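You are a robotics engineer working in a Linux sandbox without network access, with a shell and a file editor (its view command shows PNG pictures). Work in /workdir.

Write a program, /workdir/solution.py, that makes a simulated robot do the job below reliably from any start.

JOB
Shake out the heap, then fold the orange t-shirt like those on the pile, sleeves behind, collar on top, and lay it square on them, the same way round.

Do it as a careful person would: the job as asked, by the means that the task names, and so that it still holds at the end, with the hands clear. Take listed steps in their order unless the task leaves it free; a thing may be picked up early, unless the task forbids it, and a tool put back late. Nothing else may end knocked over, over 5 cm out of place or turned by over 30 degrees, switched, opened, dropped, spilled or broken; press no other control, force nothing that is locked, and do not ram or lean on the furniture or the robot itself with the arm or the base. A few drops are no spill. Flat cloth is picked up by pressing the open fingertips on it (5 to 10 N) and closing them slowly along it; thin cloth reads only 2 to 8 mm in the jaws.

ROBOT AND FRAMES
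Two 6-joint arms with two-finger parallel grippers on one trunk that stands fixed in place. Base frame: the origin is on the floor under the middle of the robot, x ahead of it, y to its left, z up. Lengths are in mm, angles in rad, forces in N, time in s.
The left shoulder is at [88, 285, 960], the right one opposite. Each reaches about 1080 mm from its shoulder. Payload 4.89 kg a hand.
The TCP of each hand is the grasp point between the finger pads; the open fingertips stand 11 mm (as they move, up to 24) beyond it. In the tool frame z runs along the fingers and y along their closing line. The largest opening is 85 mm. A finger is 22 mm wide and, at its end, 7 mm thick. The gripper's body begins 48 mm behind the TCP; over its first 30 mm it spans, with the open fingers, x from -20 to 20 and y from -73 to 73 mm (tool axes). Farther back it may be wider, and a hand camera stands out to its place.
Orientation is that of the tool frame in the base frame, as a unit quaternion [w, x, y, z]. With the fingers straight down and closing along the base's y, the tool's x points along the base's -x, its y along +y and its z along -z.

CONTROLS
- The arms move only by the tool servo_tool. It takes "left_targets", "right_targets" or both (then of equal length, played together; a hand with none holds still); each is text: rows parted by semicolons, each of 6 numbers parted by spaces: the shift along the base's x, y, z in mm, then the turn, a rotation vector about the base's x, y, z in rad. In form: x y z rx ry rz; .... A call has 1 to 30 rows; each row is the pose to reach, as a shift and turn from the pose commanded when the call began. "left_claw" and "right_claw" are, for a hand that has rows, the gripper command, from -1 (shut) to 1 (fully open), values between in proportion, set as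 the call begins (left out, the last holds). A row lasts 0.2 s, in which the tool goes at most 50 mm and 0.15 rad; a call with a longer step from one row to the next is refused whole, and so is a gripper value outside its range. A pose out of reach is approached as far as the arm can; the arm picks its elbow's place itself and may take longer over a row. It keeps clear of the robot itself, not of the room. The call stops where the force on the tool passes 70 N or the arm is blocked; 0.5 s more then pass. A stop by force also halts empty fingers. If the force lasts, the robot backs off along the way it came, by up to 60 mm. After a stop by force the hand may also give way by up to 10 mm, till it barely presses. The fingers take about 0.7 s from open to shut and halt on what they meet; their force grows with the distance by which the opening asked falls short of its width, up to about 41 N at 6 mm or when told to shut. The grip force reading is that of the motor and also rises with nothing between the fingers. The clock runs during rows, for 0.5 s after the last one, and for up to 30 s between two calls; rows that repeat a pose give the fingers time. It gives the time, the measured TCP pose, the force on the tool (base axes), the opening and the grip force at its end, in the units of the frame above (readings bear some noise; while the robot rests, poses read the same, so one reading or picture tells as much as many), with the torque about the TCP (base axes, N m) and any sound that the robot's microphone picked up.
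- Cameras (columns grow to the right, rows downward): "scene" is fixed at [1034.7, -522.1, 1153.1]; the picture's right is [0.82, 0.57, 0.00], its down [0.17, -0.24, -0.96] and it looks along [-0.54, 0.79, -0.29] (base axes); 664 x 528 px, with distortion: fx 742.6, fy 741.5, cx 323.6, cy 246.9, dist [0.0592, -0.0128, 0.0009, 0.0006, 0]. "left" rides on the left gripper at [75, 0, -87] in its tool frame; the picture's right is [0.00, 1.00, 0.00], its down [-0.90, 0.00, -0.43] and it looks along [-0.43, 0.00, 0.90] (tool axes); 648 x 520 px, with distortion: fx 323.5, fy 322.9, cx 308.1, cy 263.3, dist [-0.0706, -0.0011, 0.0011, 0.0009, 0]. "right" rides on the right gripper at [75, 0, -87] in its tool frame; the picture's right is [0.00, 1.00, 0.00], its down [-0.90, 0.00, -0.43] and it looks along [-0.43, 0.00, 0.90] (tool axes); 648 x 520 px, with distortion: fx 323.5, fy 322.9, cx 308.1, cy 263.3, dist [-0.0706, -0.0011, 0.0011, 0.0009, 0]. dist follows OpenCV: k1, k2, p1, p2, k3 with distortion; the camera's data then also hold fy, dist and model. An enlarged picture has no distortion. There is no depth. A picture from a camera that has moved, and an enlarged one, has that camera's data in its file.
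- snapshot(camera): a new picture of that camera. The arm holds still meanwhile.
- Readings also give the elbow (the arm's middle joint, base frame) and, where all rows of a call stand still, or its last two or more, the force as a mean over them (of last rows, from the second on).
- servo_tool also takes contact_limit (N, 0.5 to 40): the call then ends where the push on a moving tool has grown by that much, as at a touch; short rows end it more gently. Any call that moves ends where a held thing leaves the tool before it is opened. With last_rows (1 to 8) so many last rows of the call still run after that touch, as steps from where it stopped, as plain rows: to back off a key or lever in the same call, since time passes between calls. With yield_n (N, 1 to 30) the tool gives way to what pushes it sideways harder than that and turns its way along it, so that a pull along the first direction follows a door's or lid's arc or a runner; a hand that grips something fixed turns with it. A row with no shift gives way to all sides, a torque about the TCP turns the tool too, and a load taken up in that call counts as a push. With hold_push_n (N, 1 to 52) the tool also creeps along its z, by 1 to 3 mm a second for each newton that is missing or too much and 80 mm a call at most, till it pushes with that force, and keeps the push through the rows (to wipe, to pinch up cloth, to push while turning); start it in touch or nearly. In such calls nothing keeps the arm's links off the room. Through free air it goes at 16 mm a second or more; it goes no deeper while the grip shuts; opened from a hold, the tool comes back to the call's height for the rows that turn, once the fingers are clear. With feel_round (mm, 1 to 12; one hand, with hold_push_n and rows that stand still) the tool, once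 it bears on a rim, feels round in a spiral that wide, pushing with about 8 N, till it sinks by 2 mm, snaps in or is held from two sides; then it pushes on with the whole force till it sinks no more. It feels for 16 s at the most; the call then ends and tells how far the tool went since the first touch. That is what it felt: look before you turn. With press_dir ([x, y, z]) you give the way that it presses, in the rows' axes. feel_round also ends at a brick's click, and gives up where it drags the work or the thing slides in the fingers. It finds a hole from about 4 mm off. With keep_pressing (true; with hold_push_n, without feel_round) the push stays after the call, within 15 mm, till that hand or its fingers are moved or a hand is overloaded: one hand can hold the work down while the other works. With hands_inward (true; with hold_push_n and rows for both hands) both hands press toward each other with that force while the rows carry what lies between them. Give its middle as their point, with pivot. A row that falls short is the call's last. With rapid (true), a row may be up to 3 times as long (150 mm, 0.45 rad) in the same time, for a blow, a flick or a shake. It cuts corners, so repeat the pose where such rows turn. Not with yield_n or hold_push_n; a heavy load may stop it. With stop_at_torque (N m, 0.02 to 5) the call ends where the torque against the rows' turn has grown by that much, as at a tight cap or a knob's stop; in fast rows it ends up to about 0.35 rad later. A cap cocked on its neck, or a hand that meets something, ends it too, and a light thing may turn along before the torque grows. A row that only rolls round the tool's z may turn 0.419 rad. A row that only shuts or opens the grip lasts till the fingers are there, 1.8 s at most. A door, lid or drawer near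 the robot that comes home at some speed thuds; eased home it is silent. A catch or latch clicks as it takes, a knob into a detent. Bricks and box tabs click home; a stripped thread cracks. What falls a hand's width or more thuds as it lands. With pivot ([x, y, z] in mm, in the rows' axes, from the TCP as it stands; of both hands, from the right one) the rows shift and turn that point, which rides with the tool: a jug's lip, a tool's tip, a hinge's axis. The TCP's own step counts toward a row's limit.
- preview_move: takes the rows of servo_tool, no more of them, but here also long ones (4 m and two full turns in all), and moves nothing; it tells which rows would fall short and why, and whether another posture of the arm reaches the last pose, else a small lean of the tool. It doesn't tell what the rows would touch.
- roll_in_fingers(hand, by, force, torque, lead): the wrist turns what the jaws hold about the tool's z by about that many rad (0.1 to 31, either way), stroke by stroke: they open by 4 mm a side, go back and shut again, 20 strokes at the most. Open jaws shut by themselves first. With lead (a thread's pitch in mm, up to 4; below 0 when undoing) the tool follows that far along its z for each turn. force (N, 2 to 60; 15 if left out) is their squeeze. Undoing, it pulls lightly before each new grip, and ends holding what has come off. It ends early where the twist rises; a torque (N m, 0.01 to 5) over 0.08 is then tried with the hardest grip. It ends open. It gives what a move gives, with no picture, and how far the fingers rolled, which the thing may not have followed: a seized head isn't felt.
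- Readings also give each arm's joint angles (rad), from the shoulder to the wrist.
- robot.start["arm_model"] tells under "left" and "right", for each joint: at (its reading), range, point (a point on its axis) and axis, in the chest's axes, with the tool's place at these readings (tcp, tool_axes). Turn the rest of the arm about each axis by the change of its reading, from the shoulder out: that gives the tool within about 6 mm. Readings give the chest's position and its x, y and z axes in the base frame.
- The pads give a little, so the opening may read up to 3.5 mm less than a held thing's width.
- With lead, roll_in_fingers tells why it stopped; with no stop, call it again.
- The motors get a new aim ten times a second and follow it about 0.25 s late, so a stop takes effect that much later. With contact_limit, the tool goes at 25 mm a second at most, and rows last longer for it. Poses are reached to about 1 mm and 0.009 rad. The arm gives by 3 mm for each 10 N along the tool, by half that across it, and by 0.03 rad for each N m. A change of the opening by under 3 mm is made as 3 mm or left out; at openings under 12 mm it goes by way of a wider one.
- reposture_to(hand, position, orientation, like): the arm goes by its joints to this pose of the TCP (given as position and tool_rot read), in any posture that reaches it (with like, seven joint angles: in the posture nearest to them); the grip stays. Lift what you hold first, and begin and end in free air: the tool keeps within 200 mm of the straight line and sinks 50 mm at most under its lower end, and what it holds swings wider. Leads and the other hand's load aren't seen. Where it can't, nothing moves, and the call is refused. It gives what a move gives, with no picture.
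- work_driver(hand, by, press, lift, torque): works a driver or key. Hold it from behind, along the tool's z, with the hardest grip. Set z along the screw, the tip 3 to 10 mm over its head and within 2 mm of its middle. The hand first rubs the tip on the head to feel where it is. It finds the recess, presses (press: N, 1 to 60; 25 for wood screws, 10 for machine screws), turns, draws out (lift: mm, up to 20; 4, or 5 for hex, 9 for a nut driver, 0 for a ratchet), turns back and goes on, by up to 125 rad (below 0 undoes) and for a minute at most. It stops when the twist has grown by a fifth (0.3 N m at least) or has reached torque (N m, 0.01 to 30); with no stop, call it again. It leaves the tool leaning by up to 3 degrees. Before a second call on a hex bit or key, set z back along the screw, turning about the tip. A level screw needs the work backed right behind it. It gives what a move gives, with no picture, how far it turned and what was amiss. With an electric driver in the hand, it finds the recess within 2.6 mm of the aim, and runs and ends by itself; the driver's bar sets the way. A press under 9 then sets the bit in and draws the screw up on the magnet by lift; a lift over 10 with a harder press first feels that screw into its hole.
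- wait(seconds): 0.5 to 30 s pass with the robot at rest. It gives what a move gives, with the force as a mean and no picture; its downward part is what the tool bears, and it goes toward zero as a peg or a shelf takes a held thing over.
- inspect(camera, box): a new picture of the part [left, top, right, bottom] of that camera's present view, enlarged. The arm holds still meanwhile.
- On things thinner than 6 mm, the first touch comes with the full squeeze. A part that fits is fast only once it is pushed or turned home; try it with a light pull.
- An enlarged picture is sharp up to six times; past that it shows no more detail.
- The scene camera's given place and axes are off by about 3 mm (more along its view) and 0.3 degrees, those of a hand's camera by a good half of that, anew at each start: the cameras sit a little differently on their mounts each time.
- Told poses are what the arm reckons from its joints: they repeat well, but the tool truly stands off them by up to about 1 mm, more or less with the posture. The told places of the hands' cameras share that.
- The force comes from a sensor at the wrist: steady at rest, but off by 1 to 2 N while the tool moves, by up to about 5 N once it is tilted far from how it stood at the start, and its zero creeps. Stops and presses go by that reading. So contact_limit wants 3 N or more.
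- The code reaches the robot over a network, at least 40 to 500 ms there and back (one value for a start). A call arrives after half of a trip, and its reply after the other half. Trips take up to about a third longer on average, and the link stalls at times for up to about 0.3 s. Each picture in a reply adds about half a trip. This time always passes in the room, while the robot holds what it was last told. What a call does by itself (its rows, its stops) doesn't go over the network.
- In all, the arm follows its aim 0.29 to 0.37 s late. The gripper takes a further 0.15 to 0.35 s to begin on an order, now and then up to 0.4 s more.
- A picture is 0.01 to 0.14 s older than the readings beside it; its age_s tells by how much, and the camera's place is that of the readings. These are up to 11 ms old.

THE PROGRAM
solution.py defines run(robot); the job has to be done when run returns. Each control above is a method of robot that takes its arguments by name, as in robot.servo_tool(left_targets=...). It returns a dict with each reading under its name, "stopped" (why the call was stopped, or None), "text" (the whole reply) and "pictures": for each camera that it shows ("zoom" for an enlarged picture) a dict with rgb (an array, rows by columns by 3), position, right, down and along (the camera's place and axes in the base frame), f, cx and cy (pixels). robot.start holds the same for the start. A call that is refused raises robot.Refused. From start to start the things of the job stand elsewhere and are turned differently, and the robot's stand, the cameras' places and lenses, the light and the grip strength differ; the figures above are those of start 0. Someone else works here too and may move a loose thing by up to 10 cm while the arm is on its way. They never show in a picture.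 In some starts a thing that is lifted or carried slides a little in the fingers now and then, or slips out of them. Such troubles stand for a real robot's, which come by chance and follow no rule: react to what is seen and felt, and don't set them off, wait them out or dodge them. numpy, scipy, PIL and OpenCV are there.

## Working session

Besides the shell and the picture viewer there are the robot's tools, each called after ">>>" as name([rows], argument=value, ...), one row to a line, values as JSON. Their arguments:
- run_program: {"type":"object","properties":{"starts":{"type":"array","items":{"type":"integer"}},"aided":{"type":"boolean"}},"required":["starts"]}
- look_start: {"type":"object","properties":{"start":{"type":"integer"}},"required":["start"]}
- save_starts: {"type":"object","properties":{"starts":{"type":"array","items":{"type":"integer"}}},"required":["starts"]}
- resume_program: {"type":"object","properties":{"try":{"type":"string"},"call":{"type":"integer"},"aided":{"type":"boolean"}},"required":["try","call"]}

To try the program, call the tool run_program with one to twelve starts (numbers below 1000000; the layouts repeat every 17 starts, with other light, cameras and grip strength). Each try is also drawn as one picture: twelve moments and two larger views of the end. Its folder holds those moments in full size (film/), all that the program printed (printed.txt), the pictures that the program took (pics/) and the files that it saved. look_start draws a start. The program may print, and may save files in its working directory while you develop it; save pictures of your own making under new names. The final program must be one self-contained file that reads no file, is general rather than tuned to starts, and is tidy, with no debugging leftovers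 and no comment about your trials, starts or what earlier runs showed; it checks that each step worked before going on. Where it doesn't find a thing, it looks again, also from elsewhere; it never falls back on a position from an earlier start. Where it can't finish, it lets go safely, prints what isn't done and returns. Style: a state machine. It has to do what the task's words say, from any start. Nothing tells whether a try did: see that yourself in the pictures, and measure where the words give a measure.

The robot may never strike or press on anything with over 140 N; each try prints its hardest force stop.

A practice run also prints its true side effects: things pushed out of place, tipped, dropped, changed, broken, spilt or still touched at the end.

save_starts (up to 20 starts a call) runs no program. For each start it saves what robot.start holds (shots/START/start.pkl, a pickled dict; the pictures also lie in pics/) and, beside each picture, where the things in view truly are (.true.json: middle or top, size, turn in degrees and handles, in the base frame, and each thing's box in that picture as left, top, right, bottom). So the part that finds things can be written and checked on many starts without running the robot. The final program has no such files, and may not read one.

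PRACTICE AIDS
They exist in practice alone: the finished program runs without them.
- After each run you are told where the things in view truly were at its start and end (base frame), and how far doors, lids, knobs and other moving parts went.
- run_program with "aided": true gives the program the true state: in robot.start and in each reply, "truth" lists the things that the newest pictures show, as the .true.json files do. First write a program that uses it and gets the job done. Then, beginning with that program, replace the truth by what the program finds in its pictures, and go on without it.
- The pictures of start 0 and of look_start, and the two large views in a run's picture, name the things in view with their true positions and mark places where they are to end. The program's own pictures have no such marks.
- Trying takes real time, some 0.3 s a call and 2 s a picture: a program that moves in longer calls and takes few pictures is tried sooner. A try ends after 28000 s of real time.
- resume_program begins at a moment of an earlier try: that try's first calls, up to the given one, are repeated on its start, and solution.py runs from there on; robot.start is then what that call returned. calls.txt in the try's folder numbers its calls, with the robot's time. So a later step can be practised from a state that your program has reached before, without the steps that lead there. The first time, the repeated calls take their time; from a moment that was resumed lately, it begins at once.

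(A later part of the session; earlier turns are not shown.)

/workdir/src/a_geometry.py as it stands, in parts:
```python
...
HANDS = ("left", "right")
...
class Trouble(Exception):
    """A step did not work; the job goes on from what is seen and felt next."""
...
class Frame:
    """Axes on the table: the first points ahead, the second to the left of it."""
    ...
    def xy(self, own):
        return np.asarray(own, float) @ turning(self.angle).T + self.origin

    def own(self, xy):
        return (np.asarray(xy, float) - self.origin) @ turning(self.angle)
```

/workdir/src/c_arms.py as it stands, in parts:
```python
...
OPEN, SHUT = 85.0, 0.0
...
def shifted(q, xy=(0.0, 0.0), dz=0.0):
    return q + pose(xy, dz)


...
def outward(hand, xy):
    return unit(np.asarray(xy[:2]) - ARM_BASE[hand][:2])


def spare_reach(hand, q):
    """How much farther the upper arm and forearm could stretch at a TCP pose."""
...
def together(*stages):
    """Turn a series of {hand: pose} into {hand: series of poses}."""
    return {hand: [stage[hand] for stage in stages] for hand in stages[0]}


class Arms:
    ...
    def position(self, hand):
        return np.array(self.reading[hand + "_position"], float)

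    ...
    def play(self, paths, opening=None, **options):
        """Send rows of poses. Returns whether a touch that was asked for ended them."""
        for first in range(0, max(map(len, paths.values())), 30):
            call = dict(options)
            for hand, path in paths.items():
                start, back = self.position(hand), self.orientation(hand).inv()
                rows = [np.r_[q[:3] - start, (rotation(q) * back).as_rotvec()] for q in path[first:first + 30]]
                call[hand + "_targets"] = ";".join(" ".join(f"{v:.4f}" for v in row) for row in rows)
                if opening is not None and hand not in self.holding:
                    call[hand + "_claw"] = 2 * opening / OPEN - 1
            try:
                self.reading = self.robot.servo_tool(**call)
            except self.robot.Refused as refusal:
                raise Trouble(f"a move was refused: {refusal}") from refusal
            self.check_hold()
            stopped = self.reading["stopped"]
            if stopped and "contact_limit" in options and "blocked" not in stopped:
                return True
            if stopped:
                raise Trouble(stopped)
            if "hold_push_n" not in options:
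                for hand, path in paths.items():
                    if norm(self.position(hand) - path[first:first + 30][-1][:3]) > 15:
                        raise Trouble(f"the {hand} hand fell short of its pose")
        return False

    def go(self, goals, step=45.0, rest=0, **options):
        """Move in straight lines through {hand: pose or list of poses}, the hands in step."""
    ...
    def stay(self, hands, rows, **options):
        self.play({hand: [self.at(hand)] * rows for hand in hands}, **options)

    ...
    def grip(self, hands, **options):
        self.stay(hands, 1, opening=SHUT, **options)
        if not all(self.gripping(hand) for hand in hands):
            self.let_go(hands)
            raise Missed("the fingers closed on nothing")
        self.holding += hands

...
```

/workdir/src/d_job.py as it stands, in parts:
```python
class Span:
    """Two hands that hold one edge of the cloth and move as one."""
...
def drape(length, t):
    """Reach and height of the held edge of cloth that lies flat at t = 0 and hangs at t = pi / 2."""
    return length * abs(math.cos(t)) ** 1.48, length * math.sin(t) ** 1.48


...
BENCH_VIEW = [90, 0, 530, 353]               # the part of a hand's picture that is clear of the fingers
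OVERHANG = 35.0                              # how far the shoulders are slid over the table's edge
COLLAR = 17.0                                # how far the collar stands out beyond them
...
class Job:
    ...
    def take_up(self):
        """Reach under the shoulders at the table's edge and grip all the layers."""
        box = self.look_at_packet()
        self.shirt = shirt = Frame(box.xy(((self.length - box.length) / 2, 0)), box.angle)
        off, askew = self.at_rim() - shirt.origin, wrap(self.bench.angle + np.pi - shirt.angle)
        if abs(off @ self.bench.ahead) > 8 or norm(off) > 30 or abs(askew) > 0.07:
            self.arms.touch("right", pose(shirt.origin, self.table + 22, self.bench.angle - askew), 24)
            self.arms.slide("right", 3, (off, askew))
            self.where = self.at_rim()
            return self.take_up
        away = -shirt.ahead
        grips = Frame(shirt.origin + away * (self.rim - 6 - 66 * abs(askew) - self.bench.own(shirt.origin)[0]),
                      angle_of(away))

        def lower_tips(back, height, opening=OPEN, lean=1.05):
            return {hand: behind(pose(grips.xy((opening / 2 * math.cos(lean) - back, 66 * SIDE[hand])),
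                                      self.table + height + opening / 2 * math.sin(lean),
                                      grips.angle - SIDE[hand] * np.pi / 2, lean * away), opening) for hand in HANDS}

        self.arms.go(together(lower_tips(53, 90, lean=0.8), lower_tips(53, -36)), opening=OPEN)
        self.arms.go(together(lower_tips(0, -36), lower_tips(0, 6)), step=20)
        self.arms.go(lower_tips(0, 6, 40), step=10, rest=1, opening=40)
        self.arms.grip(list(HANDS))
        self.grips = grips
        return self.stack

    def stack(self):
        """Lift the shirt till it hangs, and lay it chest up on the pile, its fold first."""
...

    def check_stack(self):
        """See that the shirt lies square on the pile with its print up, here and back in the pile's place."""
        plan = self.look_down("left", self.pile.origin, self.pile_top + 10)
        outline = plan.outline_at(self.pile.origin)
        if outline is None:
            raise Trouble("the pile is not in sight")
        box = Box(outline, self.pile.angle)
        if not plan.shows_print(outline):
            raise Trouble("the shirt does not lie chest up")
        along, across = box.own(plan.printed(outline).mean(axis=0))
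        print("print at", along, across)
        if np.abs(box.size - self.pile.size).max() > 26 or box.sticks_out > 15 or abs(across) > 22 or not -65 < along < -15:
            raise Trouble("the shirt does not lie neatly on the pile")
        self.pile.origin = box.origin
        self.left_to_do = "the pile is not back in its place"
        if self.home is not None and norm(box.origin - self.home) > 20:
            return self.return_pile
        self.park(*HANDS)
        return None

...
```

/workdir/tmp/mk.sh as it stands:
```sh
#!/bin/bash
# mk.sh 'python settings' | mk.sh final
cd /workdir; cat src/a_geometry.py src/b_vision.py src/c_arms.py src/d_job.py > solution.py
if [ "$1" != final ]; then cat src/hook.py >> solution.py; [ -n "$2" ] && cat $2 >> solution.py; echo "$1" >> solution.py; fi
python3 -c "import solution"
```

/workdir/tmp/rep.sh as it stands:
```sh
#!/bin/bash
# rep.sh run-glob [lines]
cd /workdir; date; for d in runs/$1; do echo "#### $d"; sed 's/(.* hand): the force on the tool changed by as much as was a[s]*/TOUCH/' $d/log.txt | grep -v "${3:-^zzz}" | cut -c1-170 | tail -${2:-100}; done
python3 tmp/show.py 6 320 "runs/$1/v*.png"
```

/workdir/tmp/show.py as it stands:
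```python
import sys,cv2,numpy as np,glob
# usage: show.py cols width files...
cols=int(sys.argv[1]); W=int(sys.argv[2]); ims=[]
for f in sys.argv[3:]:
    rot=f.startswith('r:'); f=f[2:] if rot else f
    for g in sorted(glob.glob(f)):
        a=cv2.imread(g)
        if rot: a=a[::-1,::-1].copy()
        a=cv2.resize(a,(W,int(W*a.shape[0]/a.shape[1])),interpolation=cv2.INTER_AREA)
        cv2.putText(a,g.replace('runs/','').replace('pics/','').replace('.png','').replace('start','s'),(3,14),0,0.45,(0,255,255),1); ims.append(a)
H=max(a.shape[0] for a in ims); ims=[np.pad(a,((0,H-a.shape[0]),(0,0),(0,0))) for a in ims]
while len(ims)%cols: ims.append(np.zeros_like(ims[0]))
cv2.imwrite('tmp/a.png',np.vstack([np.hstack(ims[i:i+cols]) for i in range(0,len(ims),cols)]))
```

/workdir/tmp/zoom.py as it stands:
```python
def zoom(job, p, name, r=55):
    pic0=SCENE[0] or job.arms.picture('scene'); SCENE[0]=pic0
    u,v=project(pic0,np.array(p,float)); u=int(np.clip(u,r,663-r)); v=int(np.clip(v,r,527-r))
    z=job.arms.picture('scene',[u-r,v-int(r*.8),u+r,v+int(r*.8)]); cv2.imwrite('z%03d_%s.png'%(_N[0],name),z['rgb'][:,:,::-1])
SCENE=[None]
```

View /workdir/tmp/a.png

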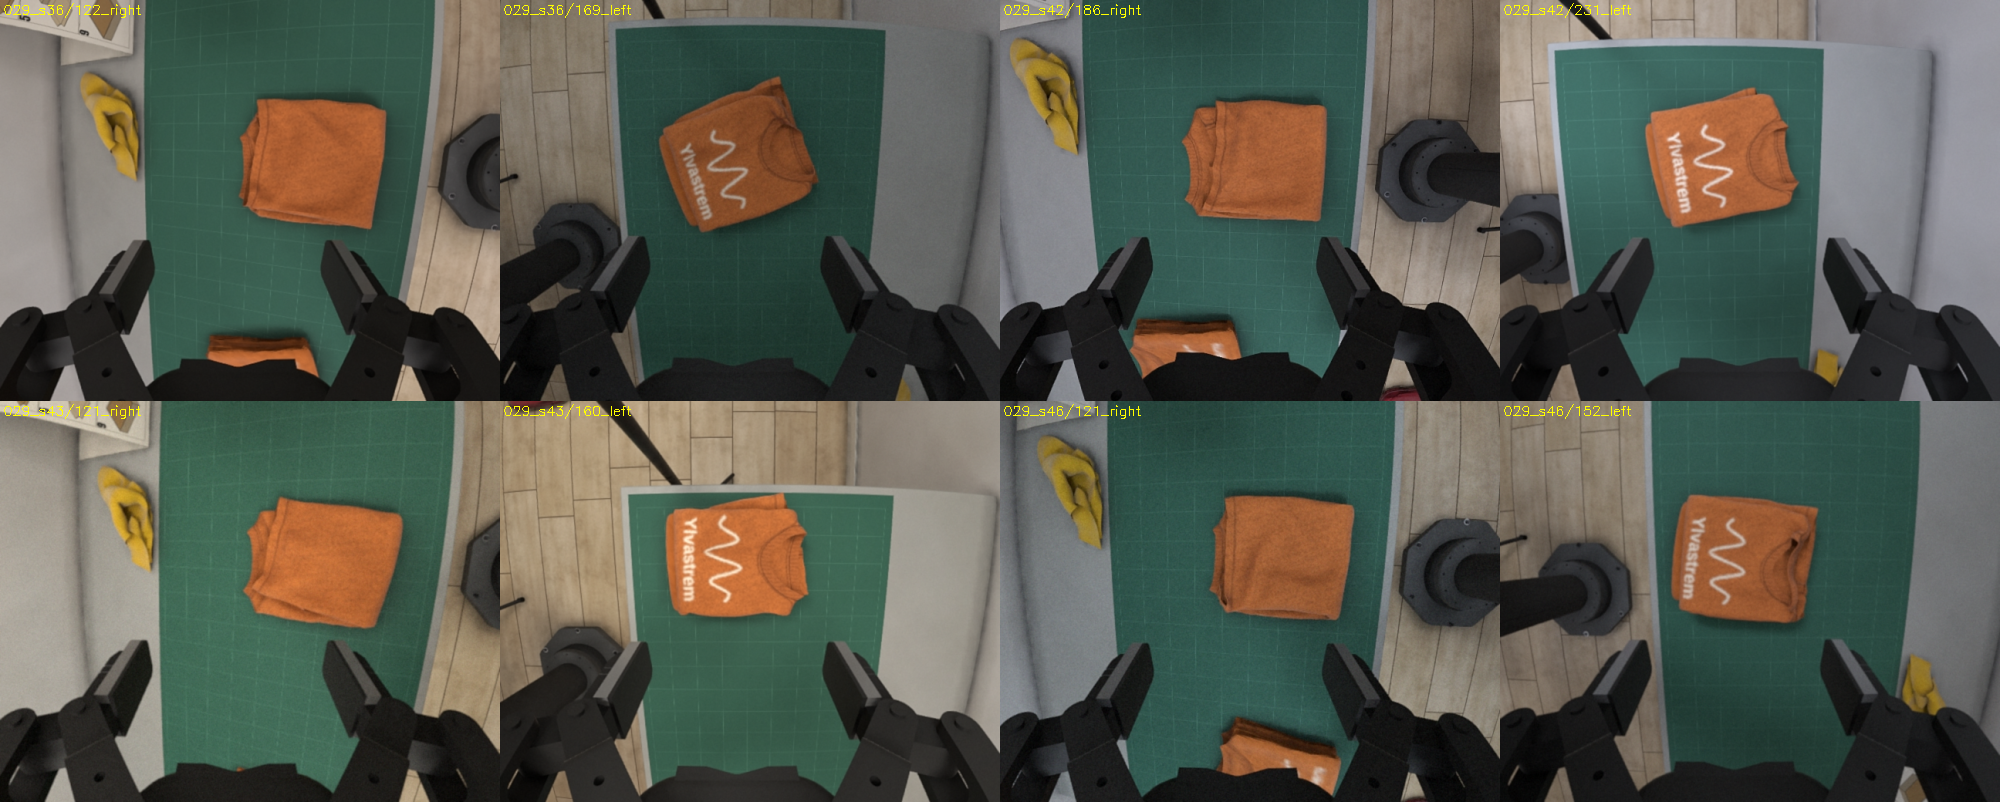

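```bash
cd /workdir && cat tmp/zoom.py > tmp/ex3.py; cat >> tmp/ex3.py <<'E'
def EXTRA(job,state):
    arms=job.arms
    job.take_up()
    zoom(job,np.r_[job.grips.origin,750],'grip',70)
    lg=arms.let_go
    def let_go(hands,opening=40,sweep=(0,0),rise=0):
        at=np.r_[job.pile.xy((70,0)),800]
        zoom(job,at,'laid',100); arms.holding=[]
        REL(job,at)
        arms.go({h:shifted(arms.at(h),dz=70) for h in HANDS}); zoom(job,at,'free',100)
    arms.let_go=let_go
    job.stack(); arms.let_go=lg
    return job.check_stack
def rel0(job,at):
    arms=job.arms
    arms.stay(HANDS,3,opening=32); zoom(job,at,'open',100)
    for k in range(2):
        arms.go({h:shifted(arms.at(h),26*job.pile.ahead,1) for h in HANDS},step=30); zoom(job,at,'sweep',100)
E
tmp/mk.sh "REL=rel0; STOP={'recover':0,'return_pile':0}; RESUME='/workdir/runs/029_start46/state_108_take_up.pkl'" tmp/ex3.py
```

```text
(no output)
```

>>> resume_program(try="029_start46", call=108)

```text
start 46: the program ran to its end; ended at 280 s after 22 calls; force stops 0; side effects: merch pile was pushed out of place; picture: runs/030_start46/film.png
truly, at the start (base frame, mm): orange t-shirt middle [814.0, 114.0, 762.0], its own corners (two of the hem, then the upper outer ends) [[737.0, 131.0, 731.0], [809.0, 119.0, 731.0], [835.0, 6.0, 731.0], [782.0, 203.0, 731.0]], the middle of its top edge [889.0, 69.0, 735.0], 20% lying open; folded orange t-shirt middle [752.0, 379.0, 761.0], turned -98.0 degrees; folded orange t-shirt middle [761.0, 364.0, 740.0], turned -101.0 degrees
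truly, at the end (base frame, mm): orange t-shirt middle [749.0, 137.0, 784.0], its own corners (two of the hem, then the upper outer ends) [[859.0, 176.0, 784.0], [851.0, 96.0, 791.0], [750.0, 168.0, 780.0], [750.0, 109.0, 779.0]], the middle of its top edge [857.0, 111.0, 785.0], 28% lying open; folded orange t-shirt middle [746.0, 138.0, 761.0], turned -99.0 degrees; folded orange t-shirt middle [755.0, 124.0, 740.0], turned -102.0 degrees
```

```bash
cd /workdir && tmp/rep.sh '030_*' 90;  python3 tmp/show.py 4 480 'runs/030_*/z*.png' 'runs/030_*/v*check*'
```

```text
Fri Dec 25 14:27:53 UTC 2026
#### runs/030_start46
109 r614 t250  L[564, 354, 950] y0.00 l0.01 F[0, -1, 0] w85.2 R[632, -66, 1051] y1.57 l0.27 F[1, -1, 0] w84.8
   box [638, -119] [203, 187] a-177.1 out4
111 r616 t254  L[524, -58, 735] y-1.52 l1.05 F[0, 0, 2] w85.2 R[530, -191, 737] y1.62 l1.05 F[1, -1, -1] w84.8
112 r621 t256  L[577, -56, 778] y-1.52 l1.05 F[0, 1, 1] w85.2 R[584, -187, 778] y1.62 l1.05 F[1, -2, -1] w84.8
113 r626 t258  L[556, -57, 765] y-1.52 l1.05 F[1, 1, 2] w40.0 R[563, -189, 764] y1.63 l1.05 F[1, -1, -1] w40.4
114 r636 t260  L[556, -57, 765] y-1.52 l1.05 F[1, 0, 1] w7.5 R[563, -189, 764] y1.63 l1.05 F[1, -1, -1] w8.1
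117 r660 t264  L[704, -48, 1003] y-1.52 l0.01 F[0, -1, -1] w7.2 R[711, -184, 1004] y1.62 l0.00 F[0, 0, 0] w7.5
118 r674 t267  L[648, 223, 1004] y-1.73 l0.00 F[0, -1, 0] w7.2 R[627, 89, 1004] y1.43 l0.00 F[0, 0, 0] w7.5
119 r693 t271  L[808, 198, 816] y-1.73 l0.00 F[0, -1, 2] w7.5 R[788, 64, 817] y1.42 l0.00 F[-1, 0, 4] w7.5
121 r704 t273  L[808, 198, 815] y-1.72 l0.00 F[0, 0, 0] w32.4 R[788, 63, 815] y1.42 l0.00 F[0, 0, 0] w31.6
123 r709 t274  L[833, 194, 816] y-1.72 l0.00 F[0, 0, 0] w32.4 R[812, 59, 816] y1.42 l0.00 F[0, 0, 0] w31.6
125 r716 t275  L[859, 191, 816] y-1.72 l0.00 F[0, 0, 0] w32.4 R[839, 56, 816] y1.42 l0.00 F[0, 0, 0] w31.6
127 r728 t276  L[858, 191, 886] y-1.72 l0.00 F[0, 0, 0] w32.4 R[838, 56, 887] y1.42 l0.04 F[0, 0, 0] w31.6
== check_stack (after call 128) table 729.7 top 770.9 {1: 90.18998616861099, -1: 91.56322504411642}
129 r734 t280  L[744, 90, 1087] y-1.58 l0.27 F[0, 1, 0] w84.8 R[564, -404, 950] y0.00 l0.01 F[0, 0, 0] w85.2
   box [752, 137] [222, 190] a-7.3 out3
PRINT print at -54.69490292009773 -5.3269647717759
== return_pile (after call 130) table 729.7 top 770.9 {1: 90.18998616861099, -1: 91.56322504411642}
stop at return_pile
```

View /workdir/tmp/a.png

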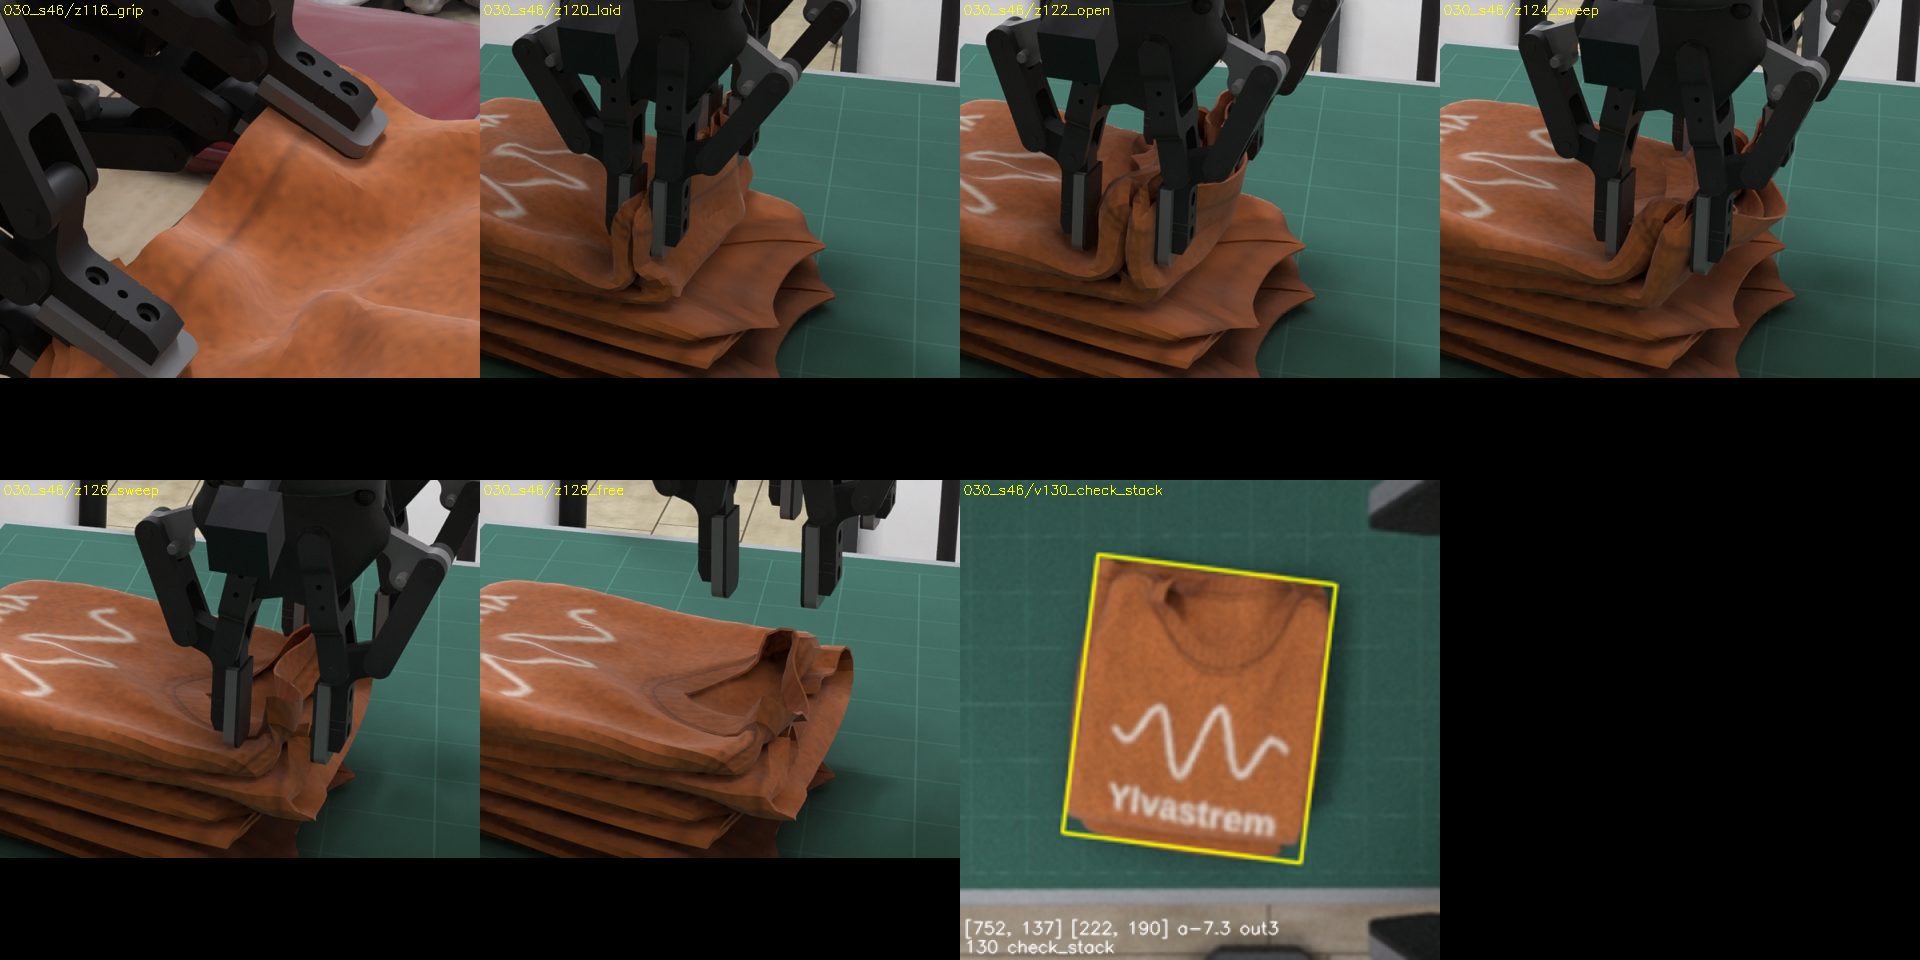

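```bash
cd /workdir && python3 - <<'E'
s=open('src/d_job.py').read()
s=s.replace("OVERHANG = 35.0","OVERHANG = 46.0")
a=s.index('        self.arms.go(together(lower_tips(53'); b=s.index('    def check_stack(')
s=s[:a]+'''        # The lower fingers draw outward as they rise, so that the drooping edge is not rolled under.
        self.arms.go(together(lower_tips(58, 90, lean=0.8), lower_tips(58, -50), lower_tips(0, -50)), opening=OPEN)
        self.arms.go(together(lower_tips(0, -42), lower_tips(15, -8), lower_tips(15, 2)), step=15)
        self.arms.go(lower_tips(15, 2, 40), step=10, rest=1, opening=40)
        self.arms.grip(list(HANDS))
        self.grips = Frame(grips.xy((-7, 0)), grips.angle)
        return self.stack

    def stack(self):
        """Lift the shirt till it hangs, and lay it chest up on the pile, its fold first."""
        span, pile, grips = Span(self.arms), self.pile, self.grips
        length = grips.own(self.shirt.origin)[0] + self.length / 2 - 5
        top = self.pile_top + length + 45
        rise = [span.poses(grips.xy((length + 7 - drape(length, t)[0] - 10 * t, 0)), self.table + 20 + drape(length, t)[1],
                           grips.angle, 1.05 - 0.5 * t, 3 * t) for t in np.linspace(0, np.pi / 2, 6)[1:]]
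        self.arms.go(together(*rise, span.poses(grips.xy((length - 25, 0)), top, grips.angle, 0, 5)), step=30)

        def over_pile(along, z):
            """The hands lean back as far as they can, so that the held edge falls outward."""
            for lean in np.arange(-0.7, 0.01, 0.05):
                poses = span.poses(pile.xy((along, 0)), z, pile.angle, lean, 5)
                if all(spare_reach(hand, q) > 10 for hand, q in poses.items()):
                    break
            return poses

        fold = -2 - self.length / 2
        self.arms.go(over_pile(fold - 5, top), step=30, rest=2)
        self.on_pile = True
        self.arms.go(together(*(over_pile(fold + drape(length - 4, t)[0], self.pile_top + 20 + drape(length, t)[1] - 7 * t)
                                for t in np.linspace(1.45, 0, 8))), step=25)
        self.arms.let_go(HANDS, 26, sweep=52 * pile.ahead)
        return self.check_stack

'''+s[b:]
open('src/d_job.py','w').write(s)
s=open('src/c_arms.py').read()
s=s.replace('''            if stopped:
                raise Trouble(stopped)
''','''            if stopped and "left the tool" not in stopped:
                raise Trouble(stopped)
''')
open('src/c_arms.py','w').write(s)
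s=open('tmp/ex3.py').read()
s=s.replace("    job.take_up()\n","    while job.take_up()==job.take_up: pass\n").replace("opening=32","opening=26").replace("    lg=arms.let_go\n","""    lg=arms.let_go; go=arms.go
    def g(*a,**k):
        r=go(*a,**k)
        if arms.holding and arms.position('left')[2]>950: zoom(job,(arms.position('left')+arms.position('right'))/2-[0,0,30],'hang',100)
        return r
    arms.go=g
""").replace("job.stack(); ","job.stack(); arms.go=go; ")
open('tmp/ex3.py','w').write(s)
E
tmp/mk.sh "REL=rel0; STOP={'recover':0,'return_pile':0}; RESUME='/workdir/runs/029_start46/state_108_take_up.pkl'" tmp/ex3.py
```

```text
(no output)
```

>>> resume_program(try="029_start46", call=108)

```text
start 46: the program ran to its end; ended at 296 s after 31 calls; force stops 0; side effects: merch pile was pushed out of place; picture: runs/031_start46/film.png
truly, at the start (base frame, mm): orange t-shirt middle [814.0, 114.0, 762.0], its own corners (two of the hem, then the upper outer ends) [[737.0, 131.0, 731.0], [809.0, 119.0, 731.0], [835.0, 6.0, 731.0], [782.0, 203.0, 731.0]], the middle of its top edge [889.0, 69.0, 735.0], 20% lying open; folded orange t-shirt middle [752.0, 379.0, 761.0], turned -98.0 degrees; folded orange t-shirt middle [761.0, 364.0, 740.0], turned -101.0 degrees
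truly, at the end (base frame, mm): orange t-shirt middle [731.0, 141.0, 783.0], its own corners (two of the hem, then the upper outer ends) [[843.0, 180.0, 784.0], [831.0, 102.0, 790.0], [736.0, 170.0, 780.0], [733.0, 110.0, 779.0]], the middle of its top edge [838.0, 112.0, 781.0], 28% lying open; folded orange t-shirt middle [746.0, 138.0, 761.0], turned -99.0 degrees; folded orange t-shirt middle [755.0, 124.0, 740.0], turned -102.0 degrees
```

```bash
cd /workdir && tmp/rep.sh '031_*' 90;  python3 tmp/show.py 5 400 'runs/031_*/z*.png' 'runs/031_*/v*check*'
```

```text
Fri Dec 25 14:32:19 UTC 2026
#### runs/031_start46
109 r2 t250  L[564, 354, 950] y0.00 l0.01 F[0, -1, 0] w85.2 R[632, -66, 1051] y1.57 l0.27 F[1, -1, 0] w84.8
   box [638, -119] [202, 187] a-176.7 out4
111 r5 t254  R[633, -120, 787] y0.06 l0.01 F[0, 0, 0] w84.8
112 r13 t256 TOUCH R[633, -119, 752] y0.06 l0.01 F[0, 0, 3] w85.2
113 r18 t258  R[633, -119, 752] y0.06 l0.01 F[0, 0, 3] w85.2
114 r21 t258  R[621, -115, 752] y0.00 l0.00 F[1, 0, 3] w85.2
115 r26 t260  R[621, -115, 821] y0.00 l0.00 F[1, 0, 0] w84.8
116 r30 t263  L[564, 354, 950] y0.00 l0.00 F[0, 0, 0] w85.2 R[621, -67, 1051] y1.57 l0.27 F[1, -1, 0] w84.8
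   box [630, -116] [198, 187] a179.5 out3
118 r35 t268  L[583, -50, 722] y-1.58 l1.05 F[0, 1, 1] w85.2 R[582, -181, 722] y1.56 l1.05 F[0, -1, -1] w84.8
119 r41 t270  L[568, -49, 773] y-1.58 l1.05 F[0, 0, 0] w85.2 R[567, -182, 773] y1.57 l1.05 F[1, -1, -1] w84.8
120 r47 t271  L[548, -50, 761] y-1.58 l1.05 F[0, 0, 2] w39.6 R[547, -182, 760] y1.56 l1.05 F[1, -1, -1] w40.4
121 r63 t275  L[548, -50, 761] y-1.58 l1.05 F[1, 0, 2] w6.8 R[547, -182, 760] y1.56 l1.05 F[1, -1, -1] w7.5
124 r89 t278  L[699, -48, 999] y-1.58 l0.00 F[0, -1, 0] w6.8 R[698, -185, 999] y1.55 l0.00 F[0, 0, -1] w7.2
126 r115 t282  L[654, 222, 996] y-1.73 l0.55 F[0, -2, -2] w6.8 R[634, 86, 996] y1.42 l0.55 F[0, 0, 1] w7.2
128 r138 t286  L[806, 199, 815] y-1.73 l0.21 F[0, -1, 2] w6.8 R[785, 63, 816] y1.42 l0.21 F[-1, 0, 4] w7.5
130 r151 t289  L[806, 199, 814] y-1.73 l0.20 F[0, -1, 0] w25.6 R[786, 64, 814] y1.42 l0.20 F[0, 0, 1] w26.4
132 r156 t290  L[831, 196, 815] y-1.73 l0.20 F[0, 0, -1] w25.6 R[811, 60, 815] y1.42 l0.16 F[0, 0, 0] w26.4
134 r162 t291  L[857, 192, 816] y-1.73 l0.20 F[0, 0, -1] w25.6 R[837, 56, 816] y1.42 l0.13 F[-1, 0, 0] w26.4
136 r168 t292  L[857, 191, 886] y-1.73 l0.20 F[0, 0, 0] w25.6 R[836, 56, 886] y1.42 l0.13 F[0, 0, 0] w26.4
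== check_stack (after call 137) table 729.7 top 770.9 {1: 90.18998616861099, -1: 91.56322504411642}
138 r170 t296  L[744, 90, 1087] y-1.57 l0.27 F[0, 0, 0] w85.2 R[564, -405, 950] y0.00 l0.01 F[0, 0, 0] w84.8
   box [743, 141] [213, 192] a-9.4 out5
PRINT print at -32.39748416810454 -5.94909861465884
== return_pile (after call 139) table 729.7 top 770.9 {1: 90.18998616861099, -1: 91.56322504411642}
stop at return_pile
```

View /workdir/tmp/a.png

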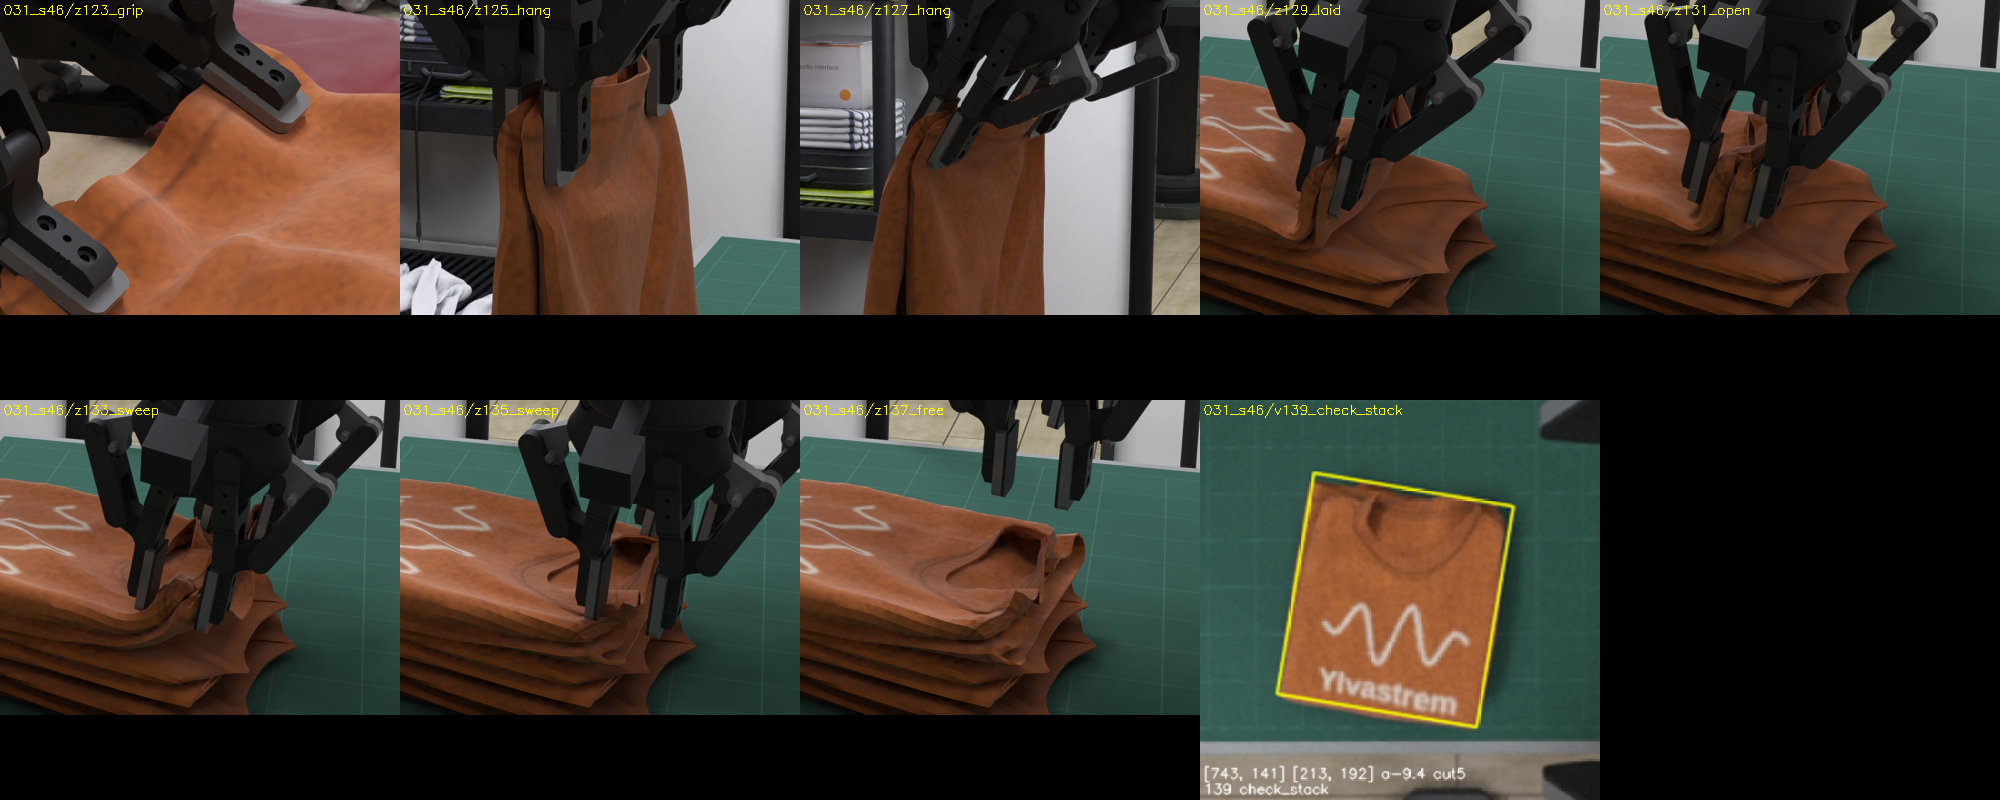

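```bash
cd /workdir && python3 tmp/show.py 6 330 'runs/029_start38/v*judge*' 'runs/029_start42/v*judge*' 'runs/029_start42/v*find_end*' 'runs/029_start42/v*draw*'
```

```text
(no output)
```

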